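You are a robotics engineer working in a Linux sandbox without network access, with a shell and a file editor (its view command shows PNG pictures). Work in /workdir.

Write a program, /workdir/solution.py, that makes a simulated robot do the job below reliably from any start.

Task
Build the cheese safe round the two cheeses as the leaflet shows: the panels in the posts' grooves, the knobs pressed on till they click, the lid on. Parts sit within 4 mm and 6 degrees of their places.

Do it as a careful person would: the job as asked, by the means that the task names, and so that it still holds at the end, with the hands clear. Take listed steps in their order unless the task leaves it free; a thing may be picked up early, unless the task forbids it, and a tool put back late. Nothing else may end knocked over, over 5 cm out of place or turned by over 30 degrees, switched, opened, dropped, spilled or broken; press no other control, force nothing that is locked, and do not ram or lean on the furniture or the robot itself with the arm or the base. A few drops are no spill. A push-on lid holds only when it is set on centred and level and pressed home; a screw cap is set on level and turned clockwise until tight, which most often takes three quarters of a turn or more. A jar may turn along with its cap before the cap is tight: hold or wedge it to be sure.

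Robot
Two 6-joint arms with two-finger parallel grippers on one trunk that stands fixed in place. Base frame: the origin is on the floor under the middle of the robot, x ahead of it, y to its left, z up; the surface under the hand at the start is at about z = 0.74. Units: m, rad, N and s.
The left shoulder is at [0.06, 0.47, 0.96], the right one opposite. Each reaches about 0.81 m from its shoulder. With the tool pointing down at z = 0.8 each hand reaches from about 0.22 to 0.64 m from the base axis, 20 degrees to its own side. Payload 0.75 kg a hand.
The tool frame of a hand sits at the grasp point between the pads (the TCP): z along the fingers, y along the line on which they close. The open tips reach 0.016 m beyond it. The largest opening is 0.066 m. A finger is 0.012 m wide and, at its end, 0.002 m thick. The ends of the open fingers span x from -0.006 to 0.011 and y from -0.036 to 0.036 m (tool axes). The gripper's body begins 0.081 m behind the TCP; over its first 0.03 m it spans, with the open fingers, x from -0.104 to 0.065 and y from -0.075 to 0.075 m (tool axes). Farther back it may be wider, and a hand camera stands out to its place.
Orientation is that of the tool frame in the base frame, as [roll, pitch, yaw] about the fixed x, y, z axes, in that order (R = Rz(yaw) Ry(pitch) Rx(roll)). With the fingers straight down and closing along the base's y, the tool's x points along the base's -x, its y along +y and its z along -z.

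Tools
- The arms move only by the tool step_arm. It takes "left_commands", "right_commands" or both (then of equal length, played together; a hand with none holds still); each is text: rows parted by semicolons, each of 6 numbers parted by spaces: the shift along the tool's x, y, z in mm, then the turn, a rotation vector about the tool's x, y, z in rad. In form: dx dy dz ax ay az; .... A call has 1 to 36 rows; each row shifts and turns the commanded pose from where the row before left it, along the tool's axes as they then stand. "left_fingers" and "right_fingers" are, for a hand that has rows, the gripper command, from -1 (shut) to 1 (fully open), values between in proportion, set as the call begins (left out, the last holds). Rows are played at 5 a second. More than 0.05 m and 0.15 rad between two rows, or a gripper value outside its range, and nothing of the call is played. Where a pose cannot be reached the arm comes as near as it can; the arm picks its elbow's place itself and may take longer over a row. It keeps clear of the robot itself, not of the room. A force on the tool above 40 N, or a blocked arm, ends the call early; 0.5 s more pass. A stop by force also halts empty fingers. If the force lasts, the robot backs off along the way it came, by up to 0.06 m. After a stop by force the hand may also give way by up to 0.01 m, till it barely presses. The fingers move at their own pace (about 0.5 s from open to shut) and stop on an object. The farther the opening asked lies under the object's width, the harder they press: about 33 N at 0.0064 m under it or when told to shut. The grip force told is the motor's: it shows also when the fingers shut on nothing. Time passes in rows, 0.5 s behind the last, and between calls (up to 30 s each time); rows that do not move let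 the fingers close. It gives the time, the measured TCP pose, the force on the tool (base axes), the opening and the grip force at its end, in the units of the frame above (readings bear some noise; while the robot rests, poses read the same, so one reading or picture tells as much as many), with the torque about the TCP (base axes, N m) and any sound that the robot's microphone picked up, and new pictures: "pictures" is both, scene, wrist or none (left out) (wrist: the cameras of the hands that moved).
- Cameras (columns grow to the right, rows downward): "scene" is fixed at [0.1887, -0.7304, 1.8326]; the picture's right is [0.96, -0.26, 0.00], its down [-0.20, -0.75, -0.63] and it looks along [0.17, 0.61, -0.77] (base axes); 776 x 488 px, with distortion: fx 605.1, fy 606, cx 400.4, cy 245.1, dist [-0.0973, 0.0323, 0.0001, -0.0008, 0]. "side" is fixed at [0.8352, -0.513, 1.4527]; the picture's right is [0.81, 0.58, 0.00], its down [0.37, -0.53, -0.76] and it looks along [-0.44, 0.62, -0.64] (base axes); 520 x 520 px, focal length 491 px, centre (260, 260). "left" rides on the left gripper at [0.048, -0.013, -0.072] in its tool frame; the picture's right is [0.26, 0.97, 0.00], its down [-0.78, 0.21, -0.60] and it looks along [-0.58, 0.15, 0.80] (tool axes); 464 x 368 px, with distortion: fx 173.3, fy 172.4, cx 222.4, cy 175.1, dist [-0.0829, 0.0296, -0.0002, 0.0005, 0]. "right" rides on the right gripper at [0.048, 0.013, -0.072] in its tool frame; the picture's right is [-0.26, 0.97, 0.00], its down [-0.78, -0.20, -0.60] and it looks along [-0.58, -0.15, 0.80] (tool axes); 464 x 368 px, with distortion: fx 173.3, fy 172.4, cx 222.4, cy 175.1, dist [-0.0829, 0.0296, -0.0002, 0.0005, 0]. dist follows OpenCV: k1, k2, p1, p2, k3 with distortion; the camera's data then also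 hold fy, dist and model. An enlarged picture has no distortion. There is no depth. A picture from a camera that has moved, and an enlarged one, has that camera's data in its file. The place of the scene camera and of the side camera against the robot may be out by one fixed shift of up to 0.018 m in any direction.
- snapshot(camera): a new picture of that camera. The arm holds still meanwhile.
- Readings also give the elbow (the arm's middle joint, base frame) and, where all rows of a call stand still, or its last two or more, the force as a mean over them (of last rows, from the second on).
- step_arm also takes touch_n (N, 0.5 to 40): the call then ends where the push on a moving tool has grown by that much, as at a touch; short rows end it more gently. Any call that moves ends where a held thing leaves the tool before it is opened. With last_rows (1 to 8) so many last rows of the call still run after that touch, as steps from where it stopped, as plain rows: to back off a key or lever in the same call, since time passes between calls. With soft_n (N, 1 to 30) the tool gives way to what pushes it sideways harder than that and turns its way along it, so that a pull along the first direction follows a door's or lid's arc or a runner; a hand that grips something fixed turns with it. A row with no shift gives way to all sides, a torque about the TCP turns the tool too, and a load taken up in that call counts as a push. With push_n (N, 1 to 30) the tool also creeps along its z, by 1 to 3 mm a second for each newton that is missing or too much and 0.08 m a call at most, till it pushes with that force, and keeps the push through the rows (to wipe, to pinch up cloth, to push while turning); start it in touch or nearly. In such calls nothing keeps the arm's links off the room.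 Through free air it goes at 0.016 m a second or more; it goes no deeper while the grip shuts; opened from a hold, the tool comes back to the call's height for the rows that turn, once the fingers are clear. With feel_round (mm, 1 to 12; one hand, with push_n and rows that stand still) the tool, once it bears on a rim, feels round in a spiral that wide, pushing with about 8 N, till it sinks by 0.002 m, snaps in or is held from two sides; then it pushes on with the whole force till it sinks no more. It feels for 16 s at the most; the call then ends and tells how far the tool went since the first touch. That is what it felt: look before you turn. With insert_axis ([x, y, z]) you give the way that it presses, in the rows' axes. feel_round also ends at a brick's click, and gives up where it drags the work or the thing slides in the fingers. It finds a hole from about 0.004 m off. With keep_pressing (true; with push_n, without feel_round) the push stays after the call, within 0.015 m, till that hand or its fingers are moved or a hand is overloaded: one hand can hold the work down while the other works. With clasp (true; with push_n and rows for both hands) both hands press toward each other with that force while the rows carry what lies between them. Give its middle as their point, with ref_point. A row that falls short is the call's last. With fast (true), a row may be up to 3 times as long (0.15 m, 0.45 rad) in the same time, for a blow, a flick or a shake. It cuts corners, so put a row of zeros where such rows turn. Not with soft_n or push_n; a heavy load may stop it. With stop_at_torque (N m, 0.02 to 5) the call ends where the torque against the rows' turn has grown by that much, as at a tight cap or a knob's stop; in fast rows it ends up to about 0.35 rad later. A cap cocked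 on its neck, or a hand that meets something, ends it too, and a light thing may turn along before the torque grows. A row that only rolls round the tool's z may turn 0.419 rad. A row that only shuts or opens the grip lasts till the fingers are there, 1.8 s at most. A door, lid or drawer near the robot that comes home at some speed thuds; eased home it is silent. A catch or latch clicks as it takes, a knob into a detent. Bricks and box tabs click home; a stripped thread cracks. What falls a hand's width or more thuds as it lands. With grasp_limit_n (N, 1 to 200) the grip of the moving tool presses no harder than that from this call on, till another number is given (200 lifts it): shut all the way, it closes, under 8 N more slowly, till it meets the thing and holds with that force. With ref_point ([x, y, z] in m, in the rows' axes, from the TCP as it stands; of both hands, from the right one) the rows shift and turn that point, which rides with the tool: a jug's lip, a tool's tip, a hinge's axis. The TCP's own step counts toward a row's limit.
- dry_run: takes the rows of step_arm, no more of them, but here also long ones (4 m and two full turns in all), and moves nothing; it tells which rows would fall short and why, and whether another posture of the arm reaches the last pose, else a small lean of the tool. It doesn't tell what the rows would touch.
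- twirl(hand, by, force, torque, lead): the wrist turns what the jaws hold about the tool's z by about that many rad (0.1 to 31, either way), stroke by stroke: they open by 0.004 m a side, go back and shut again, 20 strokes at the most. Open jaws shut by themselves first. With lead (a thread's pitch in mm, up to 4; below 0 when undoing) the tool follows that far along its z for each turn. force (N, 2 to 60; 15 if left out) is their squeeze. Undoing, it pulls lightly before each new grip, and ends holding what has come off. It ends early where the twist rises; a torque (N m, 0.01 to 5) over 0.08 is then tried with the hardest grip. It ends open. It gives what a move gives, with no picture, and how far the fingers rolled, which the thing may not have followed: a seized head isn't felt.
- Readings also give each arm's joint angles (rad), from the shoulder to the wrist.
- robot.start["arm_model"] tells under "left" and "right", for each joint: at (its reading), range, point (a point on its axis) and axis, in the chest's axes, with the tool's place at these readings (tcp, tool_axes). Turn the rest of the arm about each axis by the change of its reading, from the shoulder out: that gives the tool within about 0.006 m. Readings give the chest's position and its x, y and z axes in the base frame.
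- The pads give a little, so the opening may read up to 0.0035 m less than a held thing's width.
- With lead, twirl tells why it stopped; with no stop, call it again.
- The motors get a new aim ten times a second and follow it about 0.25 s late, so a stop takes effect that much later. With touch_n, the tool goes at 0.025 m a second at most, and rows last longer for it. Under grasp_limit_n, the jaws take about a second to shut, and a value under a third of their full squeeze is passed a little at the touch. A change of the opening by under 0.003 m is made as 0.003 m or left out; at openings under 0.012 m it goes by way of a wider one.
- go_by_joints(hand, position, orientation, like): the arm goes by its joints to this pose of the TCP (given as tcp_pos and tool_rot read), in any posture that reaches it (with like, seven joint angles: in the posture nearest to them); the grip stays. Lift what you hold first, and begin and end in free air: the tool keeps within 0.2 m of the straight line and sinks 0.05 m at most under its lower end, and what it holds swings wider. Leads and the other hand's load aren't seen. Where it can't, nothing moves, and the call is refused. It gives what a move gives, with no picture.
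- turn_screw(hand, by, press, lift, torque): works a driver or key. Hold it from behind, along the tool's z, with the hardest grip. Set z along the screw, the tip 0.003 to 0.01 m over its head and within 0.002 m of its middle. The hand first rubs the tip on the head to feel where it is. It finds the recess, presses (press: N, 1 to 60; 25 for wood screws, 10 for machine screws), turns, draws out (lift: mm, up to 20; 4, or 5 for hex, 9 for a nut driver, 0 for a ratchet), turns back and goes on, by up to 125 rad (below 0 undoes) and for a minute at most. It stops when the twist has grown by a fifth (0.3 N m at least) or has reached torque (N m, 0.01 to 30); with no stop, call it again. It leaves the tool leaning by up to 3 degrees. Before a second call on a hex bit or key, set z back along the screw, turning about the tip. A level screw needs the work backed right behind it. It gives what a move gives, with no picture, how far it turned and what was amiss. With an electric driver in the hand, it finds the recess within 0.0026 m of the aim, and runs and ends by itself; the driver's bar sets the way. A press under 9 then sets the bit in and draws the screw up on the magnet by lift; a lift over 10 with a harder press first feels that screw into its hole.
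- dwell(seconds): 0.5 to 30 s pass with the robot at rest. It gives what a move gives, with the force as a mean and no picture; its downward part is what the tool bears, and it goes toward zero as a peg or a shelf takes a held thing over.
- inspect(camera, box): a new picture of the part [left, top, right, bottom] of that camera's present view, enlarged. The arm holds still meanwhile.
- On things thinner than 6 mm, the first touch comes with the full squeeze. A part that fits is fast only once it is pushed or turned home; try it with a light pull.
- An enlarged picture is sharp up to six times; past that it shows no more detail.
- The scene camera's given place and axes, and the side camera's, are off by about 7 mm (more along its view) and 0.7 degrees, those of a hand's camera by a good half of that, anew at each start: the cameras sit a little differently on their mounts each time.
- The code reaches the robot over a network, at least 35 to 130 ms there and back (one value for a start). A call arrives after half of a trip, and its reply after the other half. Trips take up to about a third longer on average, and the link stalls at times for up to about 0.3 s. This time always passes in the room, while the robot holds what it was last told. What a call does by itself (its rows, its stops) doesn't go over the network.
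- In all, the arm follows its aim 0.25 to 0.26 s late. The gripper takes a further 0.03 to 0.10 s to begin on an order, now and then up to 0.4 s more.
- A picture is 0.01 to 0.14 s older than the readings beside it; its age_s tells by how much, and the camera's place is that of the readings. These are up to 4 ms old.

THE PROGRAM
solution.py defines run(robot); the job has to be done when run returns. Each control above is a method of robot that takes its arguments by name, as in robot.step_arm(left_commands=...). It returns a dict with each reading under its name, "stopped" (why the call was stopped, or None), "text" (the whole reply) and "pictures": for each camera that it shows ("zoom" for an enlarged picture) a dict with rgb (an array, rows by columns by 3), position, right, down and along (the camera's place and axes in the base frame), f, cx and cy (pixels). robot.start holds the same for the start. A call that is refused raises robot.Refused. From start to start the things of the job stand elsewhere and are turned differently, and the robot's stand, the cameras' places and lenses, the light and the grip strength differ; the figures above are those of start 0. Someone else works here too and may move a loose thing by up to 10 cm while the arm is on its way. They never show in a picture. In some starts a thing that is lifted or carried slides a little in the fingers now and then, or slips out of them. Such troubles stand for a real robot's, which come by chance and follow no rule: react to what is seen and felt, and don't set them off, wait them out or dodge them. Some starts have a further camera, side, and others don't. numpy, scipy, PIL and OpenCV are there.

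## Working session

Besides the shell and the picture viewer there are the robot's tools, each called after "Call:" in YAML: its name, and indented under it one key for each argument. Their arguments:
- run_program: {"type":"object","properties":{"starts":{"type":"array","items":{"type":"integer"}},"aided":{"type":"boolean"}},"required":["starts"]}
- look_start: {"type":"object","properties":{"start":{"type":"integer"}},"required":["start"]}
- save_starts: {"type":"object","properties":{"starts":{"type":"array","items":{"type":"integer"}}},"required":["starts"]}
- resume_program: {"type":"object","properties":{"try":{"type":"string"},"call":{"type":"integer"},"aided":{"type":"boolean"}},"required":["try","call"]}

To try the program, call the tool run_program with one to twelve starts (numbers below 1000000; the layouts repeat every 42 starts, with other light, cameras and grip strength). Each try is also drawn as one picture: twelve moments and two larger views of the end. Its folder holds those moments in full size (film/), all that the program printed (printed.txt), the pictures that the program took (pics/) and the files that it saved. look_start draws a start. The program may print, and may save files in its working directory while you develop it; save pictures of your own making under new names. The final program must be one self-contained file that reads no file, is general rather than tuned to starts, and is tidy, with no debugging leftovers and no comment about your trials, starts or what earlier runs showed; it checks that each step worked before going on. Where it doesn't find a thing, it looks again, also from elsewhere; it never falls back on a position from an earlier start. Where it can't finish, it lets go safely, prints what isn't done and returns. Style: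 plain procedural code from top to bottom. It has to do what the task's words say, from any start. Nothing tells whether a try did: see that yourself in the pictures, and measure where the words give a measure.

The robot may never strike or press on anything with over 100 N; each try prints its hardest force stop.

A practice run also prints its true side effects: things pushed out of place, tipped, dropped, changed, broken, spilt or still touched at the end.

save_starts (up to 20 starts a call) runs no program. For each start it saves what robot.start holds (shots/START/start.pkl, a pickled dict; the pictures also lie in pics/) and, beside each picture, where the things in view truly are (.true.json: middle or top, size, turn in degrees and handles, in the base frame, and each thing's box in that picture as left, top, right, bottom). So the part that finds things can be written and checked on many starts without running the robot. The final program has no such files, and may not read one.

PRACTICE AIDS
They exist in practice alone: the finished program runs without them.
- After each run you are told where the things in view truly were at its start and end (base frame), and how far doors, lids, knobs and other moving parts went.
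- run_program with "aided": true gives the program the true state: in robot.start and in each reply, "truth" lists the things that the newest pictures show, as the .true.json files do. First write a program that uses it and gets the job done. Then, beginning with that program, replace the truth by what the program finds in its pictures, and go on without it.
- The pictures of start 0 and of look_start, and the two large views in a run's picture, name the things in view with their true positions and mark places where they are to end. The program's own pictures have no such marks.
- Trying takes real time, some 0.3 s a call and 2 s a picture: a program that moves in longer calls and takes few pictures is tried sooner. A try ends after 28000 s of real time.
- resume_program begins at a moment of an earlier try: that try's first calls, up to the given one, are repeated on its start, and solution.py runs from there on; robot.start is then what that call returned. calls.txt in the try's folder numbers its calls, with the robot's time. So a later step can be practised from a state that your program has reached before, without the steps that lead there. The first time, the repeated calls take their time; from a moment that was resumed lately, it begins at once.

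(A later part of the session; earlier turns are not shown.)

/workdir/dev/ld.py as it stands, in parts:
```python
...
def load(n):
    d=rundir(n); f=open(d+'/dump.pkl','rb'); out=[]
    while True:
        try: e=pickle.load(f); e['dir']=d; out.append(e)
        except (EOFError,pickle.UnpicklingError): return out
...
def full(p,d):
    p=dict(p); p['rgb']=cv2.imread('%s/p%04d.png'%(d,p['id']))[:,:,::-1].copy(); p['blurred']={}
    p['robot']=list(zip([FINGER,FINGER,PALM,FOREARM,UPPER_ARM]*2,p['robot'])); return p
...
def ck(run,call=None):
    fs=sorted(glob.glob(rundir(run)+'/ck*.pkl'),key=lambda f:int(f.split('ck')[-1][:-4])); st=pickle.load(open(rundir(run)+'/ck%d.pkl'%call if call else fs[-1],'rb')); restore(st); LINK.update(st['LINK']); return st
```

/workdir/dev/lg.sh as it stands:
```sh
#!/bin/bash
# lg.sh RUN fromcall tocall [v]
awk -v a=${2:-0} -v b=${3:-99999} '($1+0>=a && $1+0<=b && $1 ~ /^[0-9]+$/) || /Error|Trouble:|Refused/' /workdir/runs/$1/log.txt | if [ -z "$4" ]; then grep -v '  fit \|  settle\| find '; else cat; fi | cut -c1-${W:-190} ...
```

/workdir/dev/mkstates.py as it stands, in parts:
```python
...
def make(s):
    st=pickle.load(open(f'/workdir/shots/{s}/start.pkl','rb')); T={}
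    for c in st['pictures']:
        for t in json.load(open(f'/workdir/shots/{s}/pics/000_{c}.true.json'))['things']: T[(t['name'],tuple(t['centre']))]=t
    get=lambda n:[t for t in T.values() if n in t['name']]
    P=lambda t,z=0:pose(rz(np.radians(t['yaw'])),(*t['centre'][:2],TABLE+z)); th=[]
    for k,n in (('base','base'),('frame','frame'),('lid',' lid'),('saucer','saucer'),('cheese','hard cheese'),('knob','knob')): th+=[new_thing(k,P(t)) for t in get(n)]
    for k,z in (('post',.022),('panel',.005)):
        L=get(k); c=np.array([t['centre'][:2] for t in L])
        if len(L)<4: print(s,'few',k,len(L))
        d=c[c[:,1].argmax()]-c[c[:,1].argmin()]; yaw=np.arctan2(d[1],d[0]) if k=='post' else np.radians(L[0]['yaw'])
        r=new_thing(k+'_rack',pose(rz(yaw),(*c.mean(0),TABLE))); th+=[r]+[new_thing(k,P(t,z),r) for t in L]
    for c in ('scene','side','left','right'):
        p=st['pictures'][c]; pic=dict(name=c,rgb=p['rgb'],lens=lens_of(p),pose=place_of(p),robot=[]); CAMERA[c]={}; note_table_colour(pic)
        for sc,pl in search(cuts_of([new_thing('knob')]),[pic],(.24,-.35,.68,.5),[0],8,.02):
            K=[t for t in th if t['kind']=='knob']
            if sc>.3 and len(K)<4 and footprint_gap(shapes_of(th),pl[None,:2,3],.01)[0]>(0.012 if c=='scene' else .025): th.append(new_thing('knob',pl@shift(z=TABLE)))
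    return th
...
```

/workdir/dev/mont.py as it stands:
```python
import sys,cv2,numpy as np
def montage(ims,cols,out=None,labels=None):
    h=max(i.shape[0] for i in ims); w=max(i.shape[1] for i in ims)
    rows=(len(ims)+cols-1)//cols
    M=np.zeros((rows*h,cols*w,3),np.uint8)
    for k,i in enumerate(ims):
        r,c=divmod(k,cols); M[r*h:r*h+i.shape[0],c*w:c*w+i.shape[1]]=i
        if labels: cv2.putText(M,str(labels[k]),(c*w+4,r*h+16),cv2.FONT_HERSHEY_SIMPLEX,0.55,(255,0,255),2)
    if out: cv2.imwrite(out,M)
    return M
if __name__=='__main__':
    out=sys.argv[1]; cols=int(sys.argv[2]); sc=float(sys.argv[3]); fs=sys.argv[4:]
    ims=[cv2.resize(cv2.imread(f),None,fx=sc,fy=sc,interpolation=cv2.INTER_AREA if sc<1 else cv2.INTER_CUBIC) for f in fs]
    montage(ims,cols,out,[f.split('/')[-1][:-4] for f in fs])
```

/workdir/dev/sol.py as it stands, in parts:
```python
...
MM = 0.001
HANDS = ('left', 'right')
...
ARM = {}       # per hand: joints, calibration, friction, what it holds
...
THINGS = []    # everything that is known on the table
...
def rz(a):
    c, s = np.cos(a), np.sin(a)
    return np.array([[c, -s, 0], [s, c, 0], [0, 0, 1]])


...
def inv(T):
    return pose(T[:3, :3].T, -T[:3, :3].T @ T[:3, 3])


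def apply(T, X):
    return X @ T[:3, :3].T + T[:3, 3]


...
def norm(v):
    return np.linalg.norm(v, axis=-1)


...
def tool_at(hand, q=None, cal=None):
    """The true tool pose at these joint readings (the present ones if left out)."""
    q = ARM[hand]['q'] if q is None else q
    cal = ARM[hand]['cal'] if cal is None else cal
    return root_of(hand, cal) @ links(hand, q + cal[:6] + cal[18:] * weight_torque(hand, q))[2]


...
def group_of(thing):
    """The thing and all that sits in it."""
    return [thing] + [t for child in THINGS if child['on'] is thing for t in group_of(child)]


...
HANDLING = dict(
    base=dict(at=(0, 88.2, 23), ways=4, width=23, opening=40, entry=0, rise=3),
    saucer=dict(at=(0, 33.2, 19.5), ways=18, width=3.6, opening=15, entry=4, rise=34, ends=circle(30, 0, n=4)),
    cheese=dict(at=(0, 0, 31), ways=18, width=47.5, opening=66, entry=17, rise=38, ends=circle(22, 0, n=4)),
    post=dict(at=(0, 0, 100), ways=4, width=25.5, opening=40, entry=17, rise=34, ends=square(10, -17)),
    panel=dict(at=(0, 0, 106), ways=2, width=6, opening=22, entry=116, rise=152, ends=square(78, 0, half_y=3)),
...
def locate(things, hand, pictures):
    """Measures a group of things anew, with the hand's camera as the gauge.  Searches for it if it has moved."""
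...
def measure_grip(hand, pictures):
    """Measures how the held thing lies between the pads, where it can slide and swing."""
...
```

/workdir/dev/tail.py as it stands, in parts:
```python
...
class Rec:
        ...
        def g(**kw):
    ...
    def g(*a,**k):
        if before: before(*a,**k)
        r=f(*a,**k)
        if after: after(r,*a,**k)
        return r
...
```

```bash
cd /workdir/dev; bash lg.sh 015_start5 420 2000 | grep -v '=====\|set_into\|approach' | cut -c1-150 | awk '{printf "%s | ", $0; if (NR%3==0) print ""}' | cut -c1-420
```

```text
 423 671 grip moved 2.0 w 46.7 |  429 679 grip moved 0.4 w 46.7 |  436 684 grip moved 0.4 w 46.7 | 
 444 694 lower 0.0 [ 0.7 -0.6 -1.1 3. 2.7 2.5] F [-4.2 1.1 7.2] |  451 698 seated cheese [-1. -1.5 0. 0. -0. 0. ] |  455 703 grooves 53.6 -97 [343.5 371.5] | 
 459 706 grooves 56.8 173 [336.7 316.4] |  463 710 grooves 57.7 173 [329.7 260.3] |  467 713 grooves 54.7 -7 [322.3 205.2] | 
 476 725 lower 0.0 [-0.2 -0.3 1.1 2.5 0.4 0.8] F [ 2.3 -2.1 4.6] |  478 727 closed 25.5 23.3 |  483 730 grip moved 0.9 w 25.5 | 
 489 740 grip moved 0.5 w 25.5 |  499 747 grip moved 0.5 w 25.5 |  506 756 lower 0.0 [-0.4 -0.3 -0.4 2. 2.2 -3.6] F [ 2.1 -1.1 5.4] | 
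 513 760 seated post [ 0.1 -0.1 0. 0. 0. -1.2] |  526 776 lower 0.0 [ 0.2 -0.4 0.3 1.1 1.4 -1.4] F [ 1.5 -2.7 4.9] |  528 778 closed 25.5 22.4 | 
 533 781 grip moved 1.0 w 25.5 |  539 786 grip moved 1.2 w 25.5 |  546 790 grip moved 1.0 w 25.5 | 
 553 799 lower 0.0 [ 0.2 -0.2 -0.1 -0.2 -1.5 -5.4] F [ 0.5 -1.2 5. ] |  560 803 seated post [-0.2 -0.1 0. 0. -0. 5.2] |  573 823 lower 0.0 [ 0.7 -0.7 -0.3 3.2 3.1 -2.6] F [ 0.8 -2.9 4.4] | 
 577 827 closed 25.5 22.6 |  582 830 grip moved 1.6 w 25.5 |  588 839 grip moved 2.6 w 25.5 | 
 595 843 grip moved 0.2 w 25.5 |  598 848 lower 0.0 [ 0.3 -0.7 0.3 3.7 2.7 7.7] F [ 3.5 -3.2 3.1] |  605 852 seated post [-0.2 0.3 0. -0. -0. -2.5] | 
 614 866 lower 0.0 [-1. -0.4 0.8 1. 0.1 7.6] F [ 0.7 -1.3 5.1] |  619 872 closed 25.1 22.6 |  624 874 grip moved 1.5 w 25.1 | 
 631 889 grip moved 0.3 w 25.1 |  637 892 grip moved 0.2 w 25.1 |  645 902 lower 0.0 [ 0.7 -0.2 -0.4 1. -0.4 -1.5] F [0.6 0.4 4.5] | 
 652 906 seated post [ 0.1 -0.1 -0. 0. 0. -1.3] |  662 931 lower 0.0 [ 0.7 0.6 -0.6 -2.9 -0.1 -0.1] F [-8.5 -3.8 3.7] |  664 933 closed 4.9 23.2 | 
 669 936 grip moved 3.6 w 4.9 |  669 936 hand_over [270. 0. 950.] tilt 15 |  675 948 grip moved 1.1 w 4.9 | 
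 685 965 lower 0.0 [ 1.1 -0.8 1.3 -0.8 4.7 0.1] F [ 1.2 -2.8 6.1] |  689 969 closed 4.9 22.6 |  695 979 grip moved 2.6 w 4.9 | 
 701 986 grip moved 2.7 w 4.9 |  707 989 grip moved 0.9 w 4.9 |  729 1019 lower 0.0 [-0.7 -0. 1.3 -0.6 2.2 -3.4] F [ 1.4 -0.6 4.5] | 
 736 1023 seated panel [-1.7 -0.4 0. -0. 0. 0.7] |  748 1046 lower 0.0 [ 1.5 1.4 -0.8 -3.7 0.4 1.5] F [-8.6 -4.3 4.2] |  752 1051 closed 4.9 22.9 | 
 757 1054 grip moved 6.2 w 4.9 |  757 1054 hand_over [270. 0. 950.] tilt 15 |  763 1065 grip moved 1.9 w 4.9 | 
 772 1081 lower 0.0 [ 0.5 -1.1 0. -5.8 -5.7 2.8] F [-0.1 -2.9 5.6] |  777 1086 closed 4.9 22.6 |  783 1095 grip moved 3.9 w 4.9 | 
 789 1100 grip moved 1.6 w 4.9 |  796 1105 grip moved 0.5 w 4.9 |  817 1134 lower 0.0 [-0.8 -0.3 0.9 -0.1 0.8 -0.8] F [ 1.9 -2. 4.3] | 
 824 1138 seated panel [-0.3 -0.4 0. 0. -0. -0.8] |  835 1161 lower 0.0 [-0.9 0.2 -0.1 0. -0.8 5.4] F [-6.4 -3.4 3.8] |  837 1163 closed 4.9 23.0 | 
 842 1166 grip moved 4.8 w 4.9 |  842 1166 hand_over [270. 0. 950.] tilt 15 |  847 1172 grip moved 1.1 w 4.9 | 
 856 1188 lower 0.0 [ 0.6 -0.5 1. -1.4 4.5 -2.5] F [-0.2 -1.3 4.6] |  858 1190 closed 4.9 23.3 |  864 1199 grip moved 2.1 w 4.9 | 
 870 1208 grip moved 1.7 w 4.9 |  881 1217 grip moved 0.9 w 4.9 |  902 1246 lower 0.0 [-0.4 1.7 0.5 1.4 -1.5 1.7] F [ 1.5 -0.7 4.9] | 
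 909 1250 seated panel [ 0.5 0. 0. 0. 0. -1.1] |  919 1264 lower 0.0 [-1. 0.6 -0.3 2.8 -1.5 2.2] F [-7.3 19.4 0.8] |  924 1269 closed 4.9 23.0 | 
 929 1272 grip moved 3.2 w 4.9 |  936 1283 grip moved 1.6 w 4.9 |  943 1288 grip moved 2.6 w 4.9 | 
 959 1311 lower 51.8 [-24.7 1.2 -45.5 -3.6 1.3 1.3] F [ 4. -0.9 3.9] |  970 1320 grip moved 2.5 w 4.9 |  990 1350 lower 0.0 [-1.8 1.8 -2.7 -6.3 -0.1 -3.1] F [ 3.5 -1. 4.5] | 
 997 1355 seated panel [-1.1 0.6 -0. -0. -0. -3.1] | 1003 1364 MOVED the frame has moved | 1012 1374 lower 0.0 [-3.1 0.1 -1.3 0.5 -4.9 -5.7] F [ 3.9 -0.6 4.9] | 
1017 1379 closed 29.3 23.3 | 1022 1382 grip moved 1.3 w 29.3 | 1028 1390 grip moved 1.0 w 29.3 | 
1039 1399 grip moved 0.4 w 29.3 | 1045 1406 lower 29.1 [ -2.1 -0.7 -29. 3.1 -11.9 0.6] F [-1.5 0.1 13. ] | 1056 1413 grip moved 1.6 w 29.3 | 
1062 1420 lower 29.7 [ -2.8 -0.4 -29.5 3.9 -8.8 -1.7] F [ 2. 0.5 12.5] | 1073 1427 grip moved 3.6 w 29.3 | 1079 1434 lower 25.3 [ -0.7 0.3 -25.2 3.8 -5.8 2.6] F [ 6.9 -3.4 16.8] | 
1090 1441 grip moved 4.8 w 29.3 | 1096 1448 lower 30.3 [ -1.1 -0.2 -30.2 0.7 -7.3 0.9] F [ 4.3 0.8 15.6] | 1096 1448 Traceback (most recent call last): | 
<run_path>.Trouble: the frame does not go into its place | 
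```

View /workdir/runs/015_start5/film.png

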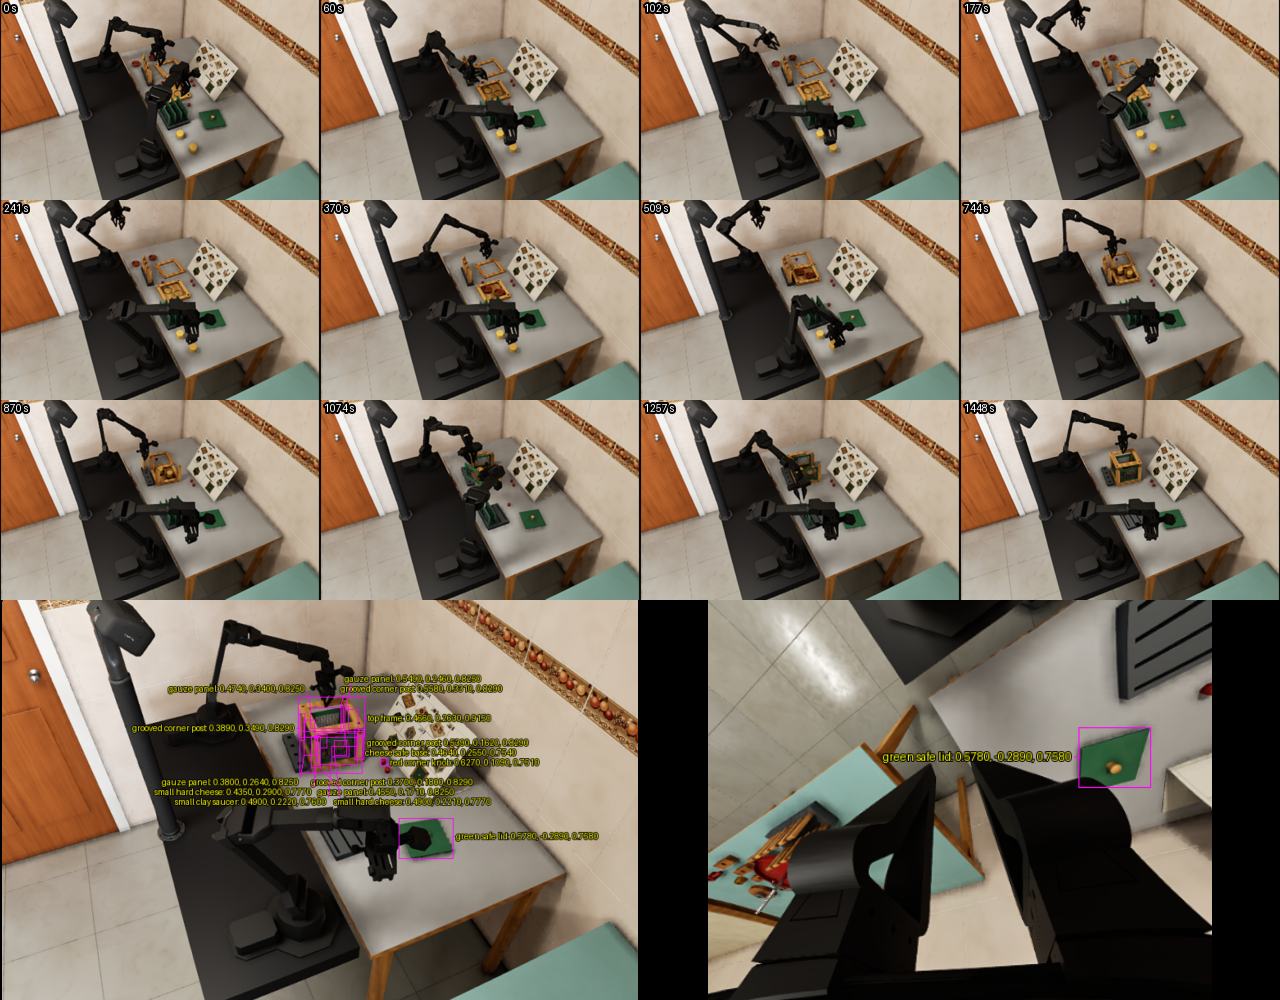

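```bash
cd /workdir/dev && bash lg.sh 015_start5 997 1060 v | cut -c1-150; cat sf.py
```

```text
 997 1355 fit base 13 [994, 995, 996, 997] m0.68 c0.70 n1721 [ 0.6 -1. -0.3 1.4 -1.3 -2.3]
 997 1355 fit panel 1 [994, 995, 996] m0.88 c0.88 n518 [-1.1 0.6 -1.3 1.4 -8.1 -3.1]
 997 1355 seated panel [-1.1 0.6 -0. -0. -0. -3.1]
 997 1355 ===== frame cpu 115 wall 1166
 997 1355 approach left frame [501.4 480.8 741.3] tilt 0
1000 1364 fit frame 1 [1000] m0.29 c0.34 n341 [ 0.1 2.6 0.4 0.9 -0.7 -103. ]
1003 1364 fit frame 1 [1002, 1003, 1001] m0.89 c0.99 n435 [-0.7 -1.3 1.8 -3.1 -0.1 15. ]
1003 1364 find frame 0.44 [518.1 449.5 741.8] 83.2
1003 1364 MOVED the frame has moved
1003 1364 ===== frame cpu 115 wall 1173
1003 1364 approach left frame [518.1 449.5 741.8] tilt 0
1006 1368 fit frame 1 [1006] m0.90 c0.97 n247 [ 1. 0.4 1.4 2.8 -0.1 6.6]
1008 1370 settle [ 0.2 -0.7 1.1 2.4 -2.8 -4.4]
1010 1371 fit frame 1 [1010] m0.92 c1.00 n225 [-0. -0.2 1.5 2.5 -0.3 -0.4]
1012 1374 lower 0.0 [-3.1 0.1 -1.3 0.5 -4.9 -5.7] F [ 3.9 -0.6 4.9]
1015 1377 settle [-2.7 1. -0.9 -1.5 -5. 0. ]
1017 1379 closed 29.3 23.3
1022 1382 fit frame 1 [1020, 1021, 1022] m0.89 c0.99 n1336 [ 0.2 0.8 0.2 -2.7 0.8 1.6]
1022 1382 grip moved 1.3 w 29.3
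1022 1382 set_into left
1022 1382 ===== set cpu 115 wall 1184
1028 1390 fit base 13 [1025, 1026, 1027, 1028] m0.73 c0.69 n2088 [ 1.6 1.9 -1.4 -5.8 1.9 -2.5]
1028 1390 fit frame 1 [1025, 1026, 1027] m0.83 c0.98 n1226 [-0.3 -0. 0. 4.1 0.1 -2. ]
1028 1390 grip moved 1.0 w 29.3
1034 1398 settle [ 0.5 -0.2 0.4 0.2 1. 1.4]
1039 1399 fit base 13 [1036, 1037, 1038, 1039] m0.64 c0.61 n1797 [ -0.2 -1.5 -3.4 -19.9 2.4 -6.2]
1039 1399 fit frame 1 [1036, 1037, 1038] m0.84 c0.98 n1281 [ 0.3 -0.1 -0.1 -0.8 0.1 0.4]
1039 1399 grip moved 0.4 w 29.3
1044 1405 settle [-1.2 -0. -2. 2.6 -8.4 -1.2]
1045 1406 lower 29.1 [ -2.1 -0.7 -29. 3.1 -11.9 0.6] F [-1.5 0.1 13. ]
1051 1412 settle [-1.2 -0.2 -2.1 -0.1 -9. 1.7]
1056 1413 fit base 13 [1053, 1054, 1055, 1056] m0.64 c0.62 n1782 [ 0.8 -1. -0.5 -1.5 -0.6 1.4]
1056 1413 fit frame 1 [1053, 1054, 1055] m0.85 c0.98 n1268 [-0.2 0.1 -0. -0.8 10.4 -4.6]
1056 1413 grip moved 1.6 w 29.3
<run_path>.Trouble: the frame does not go into its place
# usage: sf.py RUN call[:k] ... -> overlay of fits that ended at these calls
from ld import *
D=load(sys.argv[1]); ims=[]; opt=[a for a in sys.argv[2:] if a[0]=='-']
for a in sys.argv[2:]:
    if a[0]=='-': continue
    if a[0]=='p':
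        e=[e for e in D if e['tag']=='pic' and e['pic']['id']==int(a[1:])][0]; p=full(e['pic'],e['dir']); im=overlay(p,[] if '-r' in opt else shapes_of(e['things']),sc=464/p['rgb'].shape[1]*(1.4 if '-b' in opt else 1)); cv2.putText(im,a,(3,14),0,.5,(255,0,255)); ims.append(im); continue
    c,*k=a.split(':'); F=[e for e in D if e['tag']=='fit' and e['call']==int(c)]; e=F[int(k[0]) if k else 0]
    for p in e['pics']:
        p=full(p,e['dir']); it=[(SHAPE[k],e['res']['motion']@T) for k,T in e['items']]; ot=[(SHAPE[k],T) for k,T in e['others']]
        im=overlay(p,[] if '-r' in opt else it,ot,sc=464/p['rgb'].shape[1]*(1.4 if '-b' in opt else 1)); cv2.putText(im,str(p['id']),(3,14),0,.5,(255,0,255)); ims.append(im)
montage(ims,min(len(ims),3 if '-b' in opt else 4),'m1.png')
```

```bash
cd /workdir/dev && python sf.py 015_start5 1039:0 997:0 -b
```

```text
(no output)
```

View /workdir/dev/m1.png

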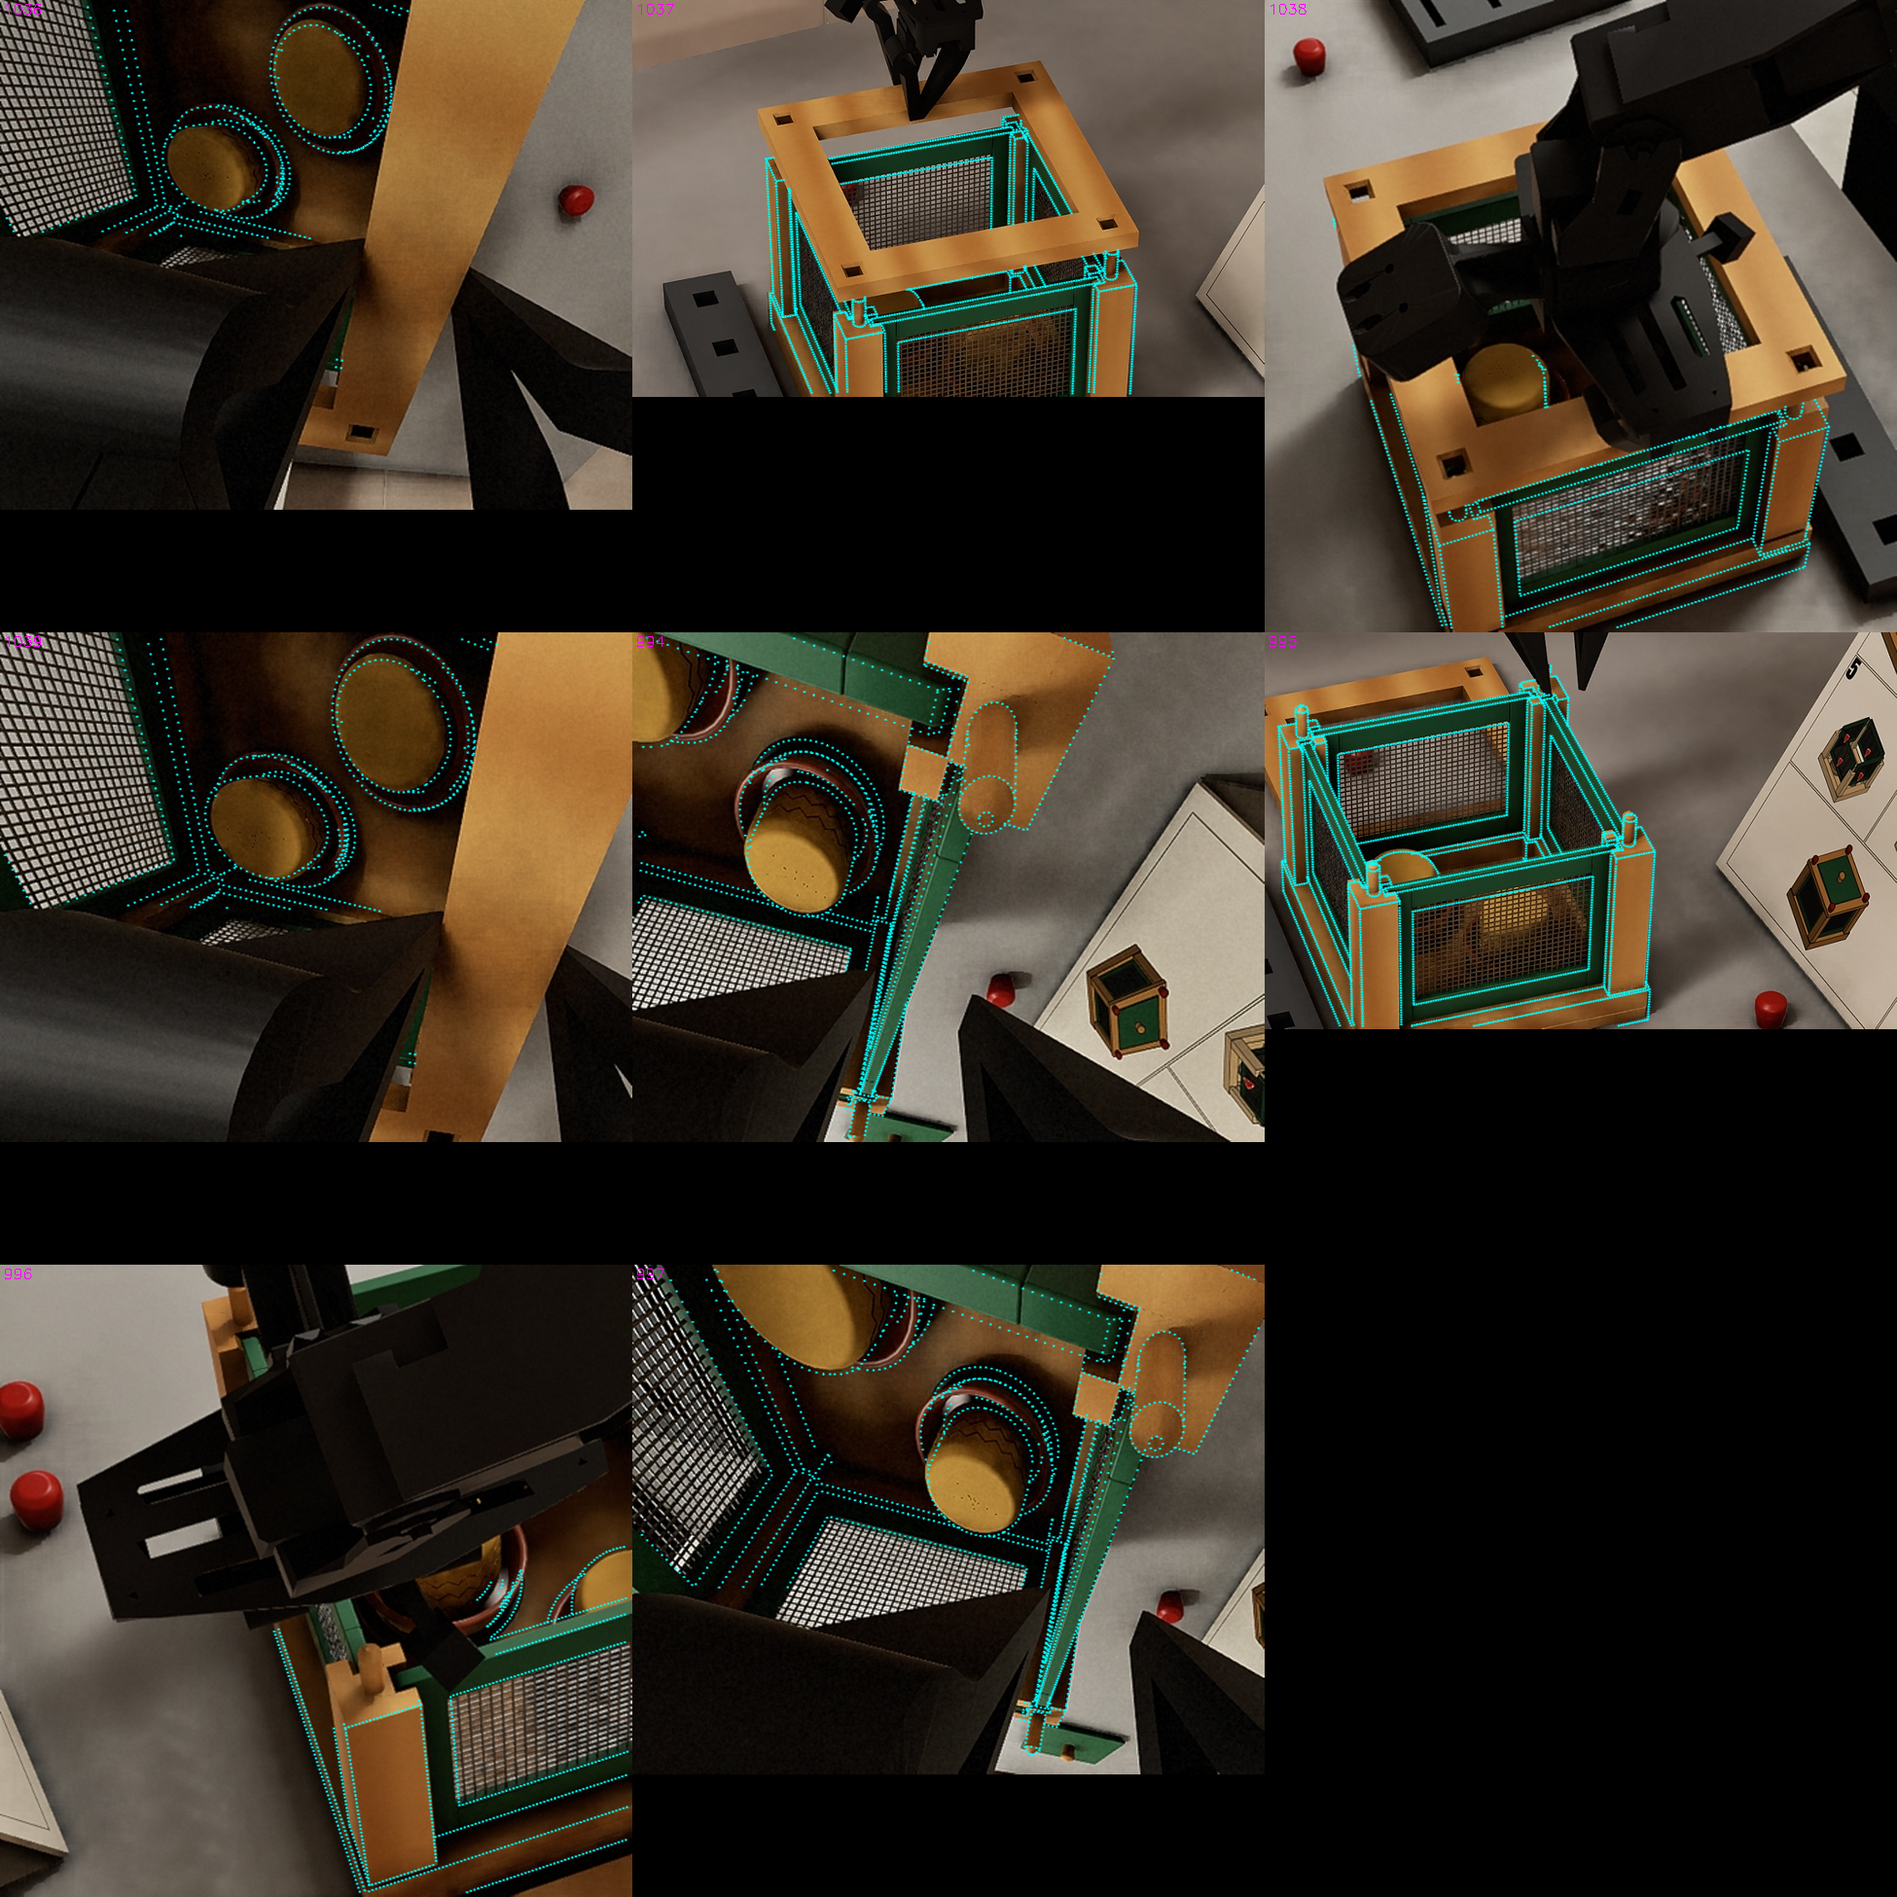

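```bash
cd /workdir/dev && cat > ev.py <<'E'
# evaluates the looks before each insertion against the truth
from ld import *
NAME=dict(saucer='saucer',cheese='hard cheese',post='post',panel='panel',frame='top frame',knob='knob',lid='lid',base='safe base')
MID=dict(saucer=10.3,cheese=22,post=61,panel=57.5,frame=6,knob=11,lid=18.5,base=14)
def tr(truth,kind):
    L=truth if isinstance(truth,list) else truth.get('things',[])
    return [np.array(t['middle']) for t in L if NAME[kind] in t['name']]
def looks(run):
    D=load(run); pics={e['pic']['id']:e for e in D if e['tag']=='pic'}; out=[]; F=[e for e in D if e['tag']=='fit']
    for a,b in zip(F,F[1:]):
        if a['call']==b['call'] and {a['items'][0][0]=='base',b['items'][0][0]=='base'}=={True,False}:
            f=a if a['items'][0][0]=='base' else b; g=b if f is a else a
            e=pics[f['pics'][0]['id']]; h=f['gauge']; kind=g['items'][0][0]
            if abs(e['width'][h]-HANDLING[kind]['width']*MM)>0.004 or len(f['pics'])<3: continue
            out.append(dict(call=a['call'],hand=h,kind=kind,e=e,ids=[p['id'] for p in f['pics']],pics=pics,T=g['items'][0][1]))
    return out
def prepare(run,L):
    e=L['e']; THINGS[:]=copy.deepcopy(e['things']); h=L['hand']
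    P=[full(L['pics'][i]['pic'],e['dir']) for i in L['ids']]
    thing=min([t for t in THINGS if t['kind']==L['kind']],key=lambda t:norm(t['pose'][:3,3]-L['T'][:3,3]))
    for x in HANDS: ARM[x].update(held=None,grip=None)
    ARM[h].update(q=P[0]['q'],held=thing,width=e['width'][h]); ARM[h]['grip']=inv(tool_at(h))@thing['pose']
    return h,thing,P
def error(L,thing):
    base=THINGS[0]; kind=L['kind']; T={}
    for i in L['ids']:
        for k in('base',kind): T.setdefault(k,[]).extend(tr(L['pics'][i]['truth'],k))
    mid=apply(thing['pose'],np.array([0,0,MID[kind]*MM]))-apply(base['pose'],np.array([0,0,0.014]))
    if not T['base'] or not T[kind]: return None
    rel=min((p-T['base'][0] for p in T[kind]),key=lambda r:norm(r-mid))
    return (L['G']@mid-rel)*1000 if norm(rel-mid)<0.02 else None
def gauge(run):
    D=load(run); e=[e for e in D if e['tag']=='pic' and len(e['things'])>18][0]; TT=[e['truth'] for e in D if e['tag']=='pic' and e['pic']['name']=='scene'][1]; A,B=[],[]
    for t in e['things']:
        if t['kind'] in NAME and t['kind']!='knob':
            m=apply(t['pose'],np.array([0,0,MID[t['kind']]*MM])); c=tr(TT,t['kind'])
            if c:
                p=min(c,key=lambda p:norm(p-m))
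                if norm(p-m)<0.025: A.append(m[:2]); B.append(p[:2])
    A=np.array(A); B=np.array(B); A-=A.mean(0); B-=B.mean(0)
    return rz(np.arctan2((A[:,0]*B[:,1]-A[:,1]*B[:,0]).sum(),(A*B).sum()))
def evaluate(runs,f,drop=(),show=True):
    res={}
    for run in runs:
        ck(run); G=gauge(run)
        for L in looks(run):
            L['G']=G; h,thing,P=prepare(run,L); P=[p for p in P if p['name'] not in drop]
            try: f(h,thing,P); x=error(L,thing)
            except Exception as ex: x=None; print(run,L['call'],L['kind'],repr(ex)[:80])
            if x is not None: res.setdefault(L['kind'],[]).append(x); show and print(L['call'],L['kind'][:3],np.round(x,1),end=' | ')
    print(); print({k:(np.round(np.sqrt((np.array(v)**2).mean(0)),1).tolist(),round(norm(np.array(v)[:,:2]).max(),1)) for k,v in res.items()})
E
cat > t36.py <<'E'
from ev import *
def old(h,thing,P):
    sol.locate(group_of(THINGS[0]),h,P); sol.measure_grip(h,P[:-1])
evaluate(['015_start5'],old)
E
python t36.py
```

```text
Traceback (most recent call last):
  File "/workdir/dev/t36.py", line 4, in <module>
    evaluate(['015_start5'],old)
    ~~~~~~~~^^^^^^^^^^^^^^^^^^^^
  File "/workdir/dev/ev.py", line 45, in evaluate
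    ck(run); G=gauge(run)
               ~~~~~^^^^^
  File "/workdir/dev/ev.py", line 36, in gauge
    m=apply(t['pose'],np.array([0,0,MID[t['kind']]*MM])); c=tr(TT,t['kind'])
                                                            ~~^^^^^^^^^^^^^^
  File "/workdir/dev/ev.py", line 7, in tr
    return [np.array(t['middle']) for t in L if NAME[kind] in t['name']]
                     ~^^^^^^^^^^
KeyError: 'middle'
```

```bash
cd /workdir && wc -l dev/src/* && ls dev runs
```

```text
   29 dev/src/00_head.py
   69 dev/src/10_geometry.py
  192 dev/src/20_shapes.py
  116 dev/src/30_arm.py
  189 dev/src/40_vision.py
   93 dev/src/45_search.py
  181 dev/src/50_motion.py
  157 dev/src/60_calibrate.py
  127 dev/src/65_things.py
  281 dev/src/70_plan.py
   86 dev/src/75_measure.py
  196 dev/src/80_skills.py
  124 dev/src/90_job.py
 1840 total
dev:
__pycache__
a.txt
b.txt
build.py
cal.pkl
e1.py
e2.py
e3.py
e4.py
e5.py
e6.py
e7.py
ed.py
ev.py
fd.py
ld.py
lg.sh
lib0.py
m1.png
m2.png
mkstates.py
mont.py
off.py
parts0.py
sf.py
showlog.py
simall.sh
sol.py
src
states
t1.py
t10.py
t11.py
t12.py
t13.py
t14.py
t15.py
t16.py
t17.py
t18.py
t19.py
t2.py
t20.py
t21.py
t22.py
t23.py
t24.py
t25.py
t26.py
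t27.py
t28.py
t29.py
t3.py
t30.py
t31.py
t32.py
t33.py
t34.py
t35.py
t36.py
t4.py
t5.py
t6.py
t7.py
t8.py
t9.py
tail.py
vis0.py
vox_left.npy
vox_right.npy
x_a.py
x_cal.py
x_surv.py

runs:
003_start1
004_start7
005_start2
006_start14
006_start2
006_start5
007_start4
008_start2
008_start5
009_start0
009_start13
009_start6
010_start1
010_start3
010_start5
010_start8
011_start31
011_start5
012_start31
012_start5
013_start31
013_start5
014_start0
014_start2
014_start3
014_start5
015_start0
015_start2
015_start5
```

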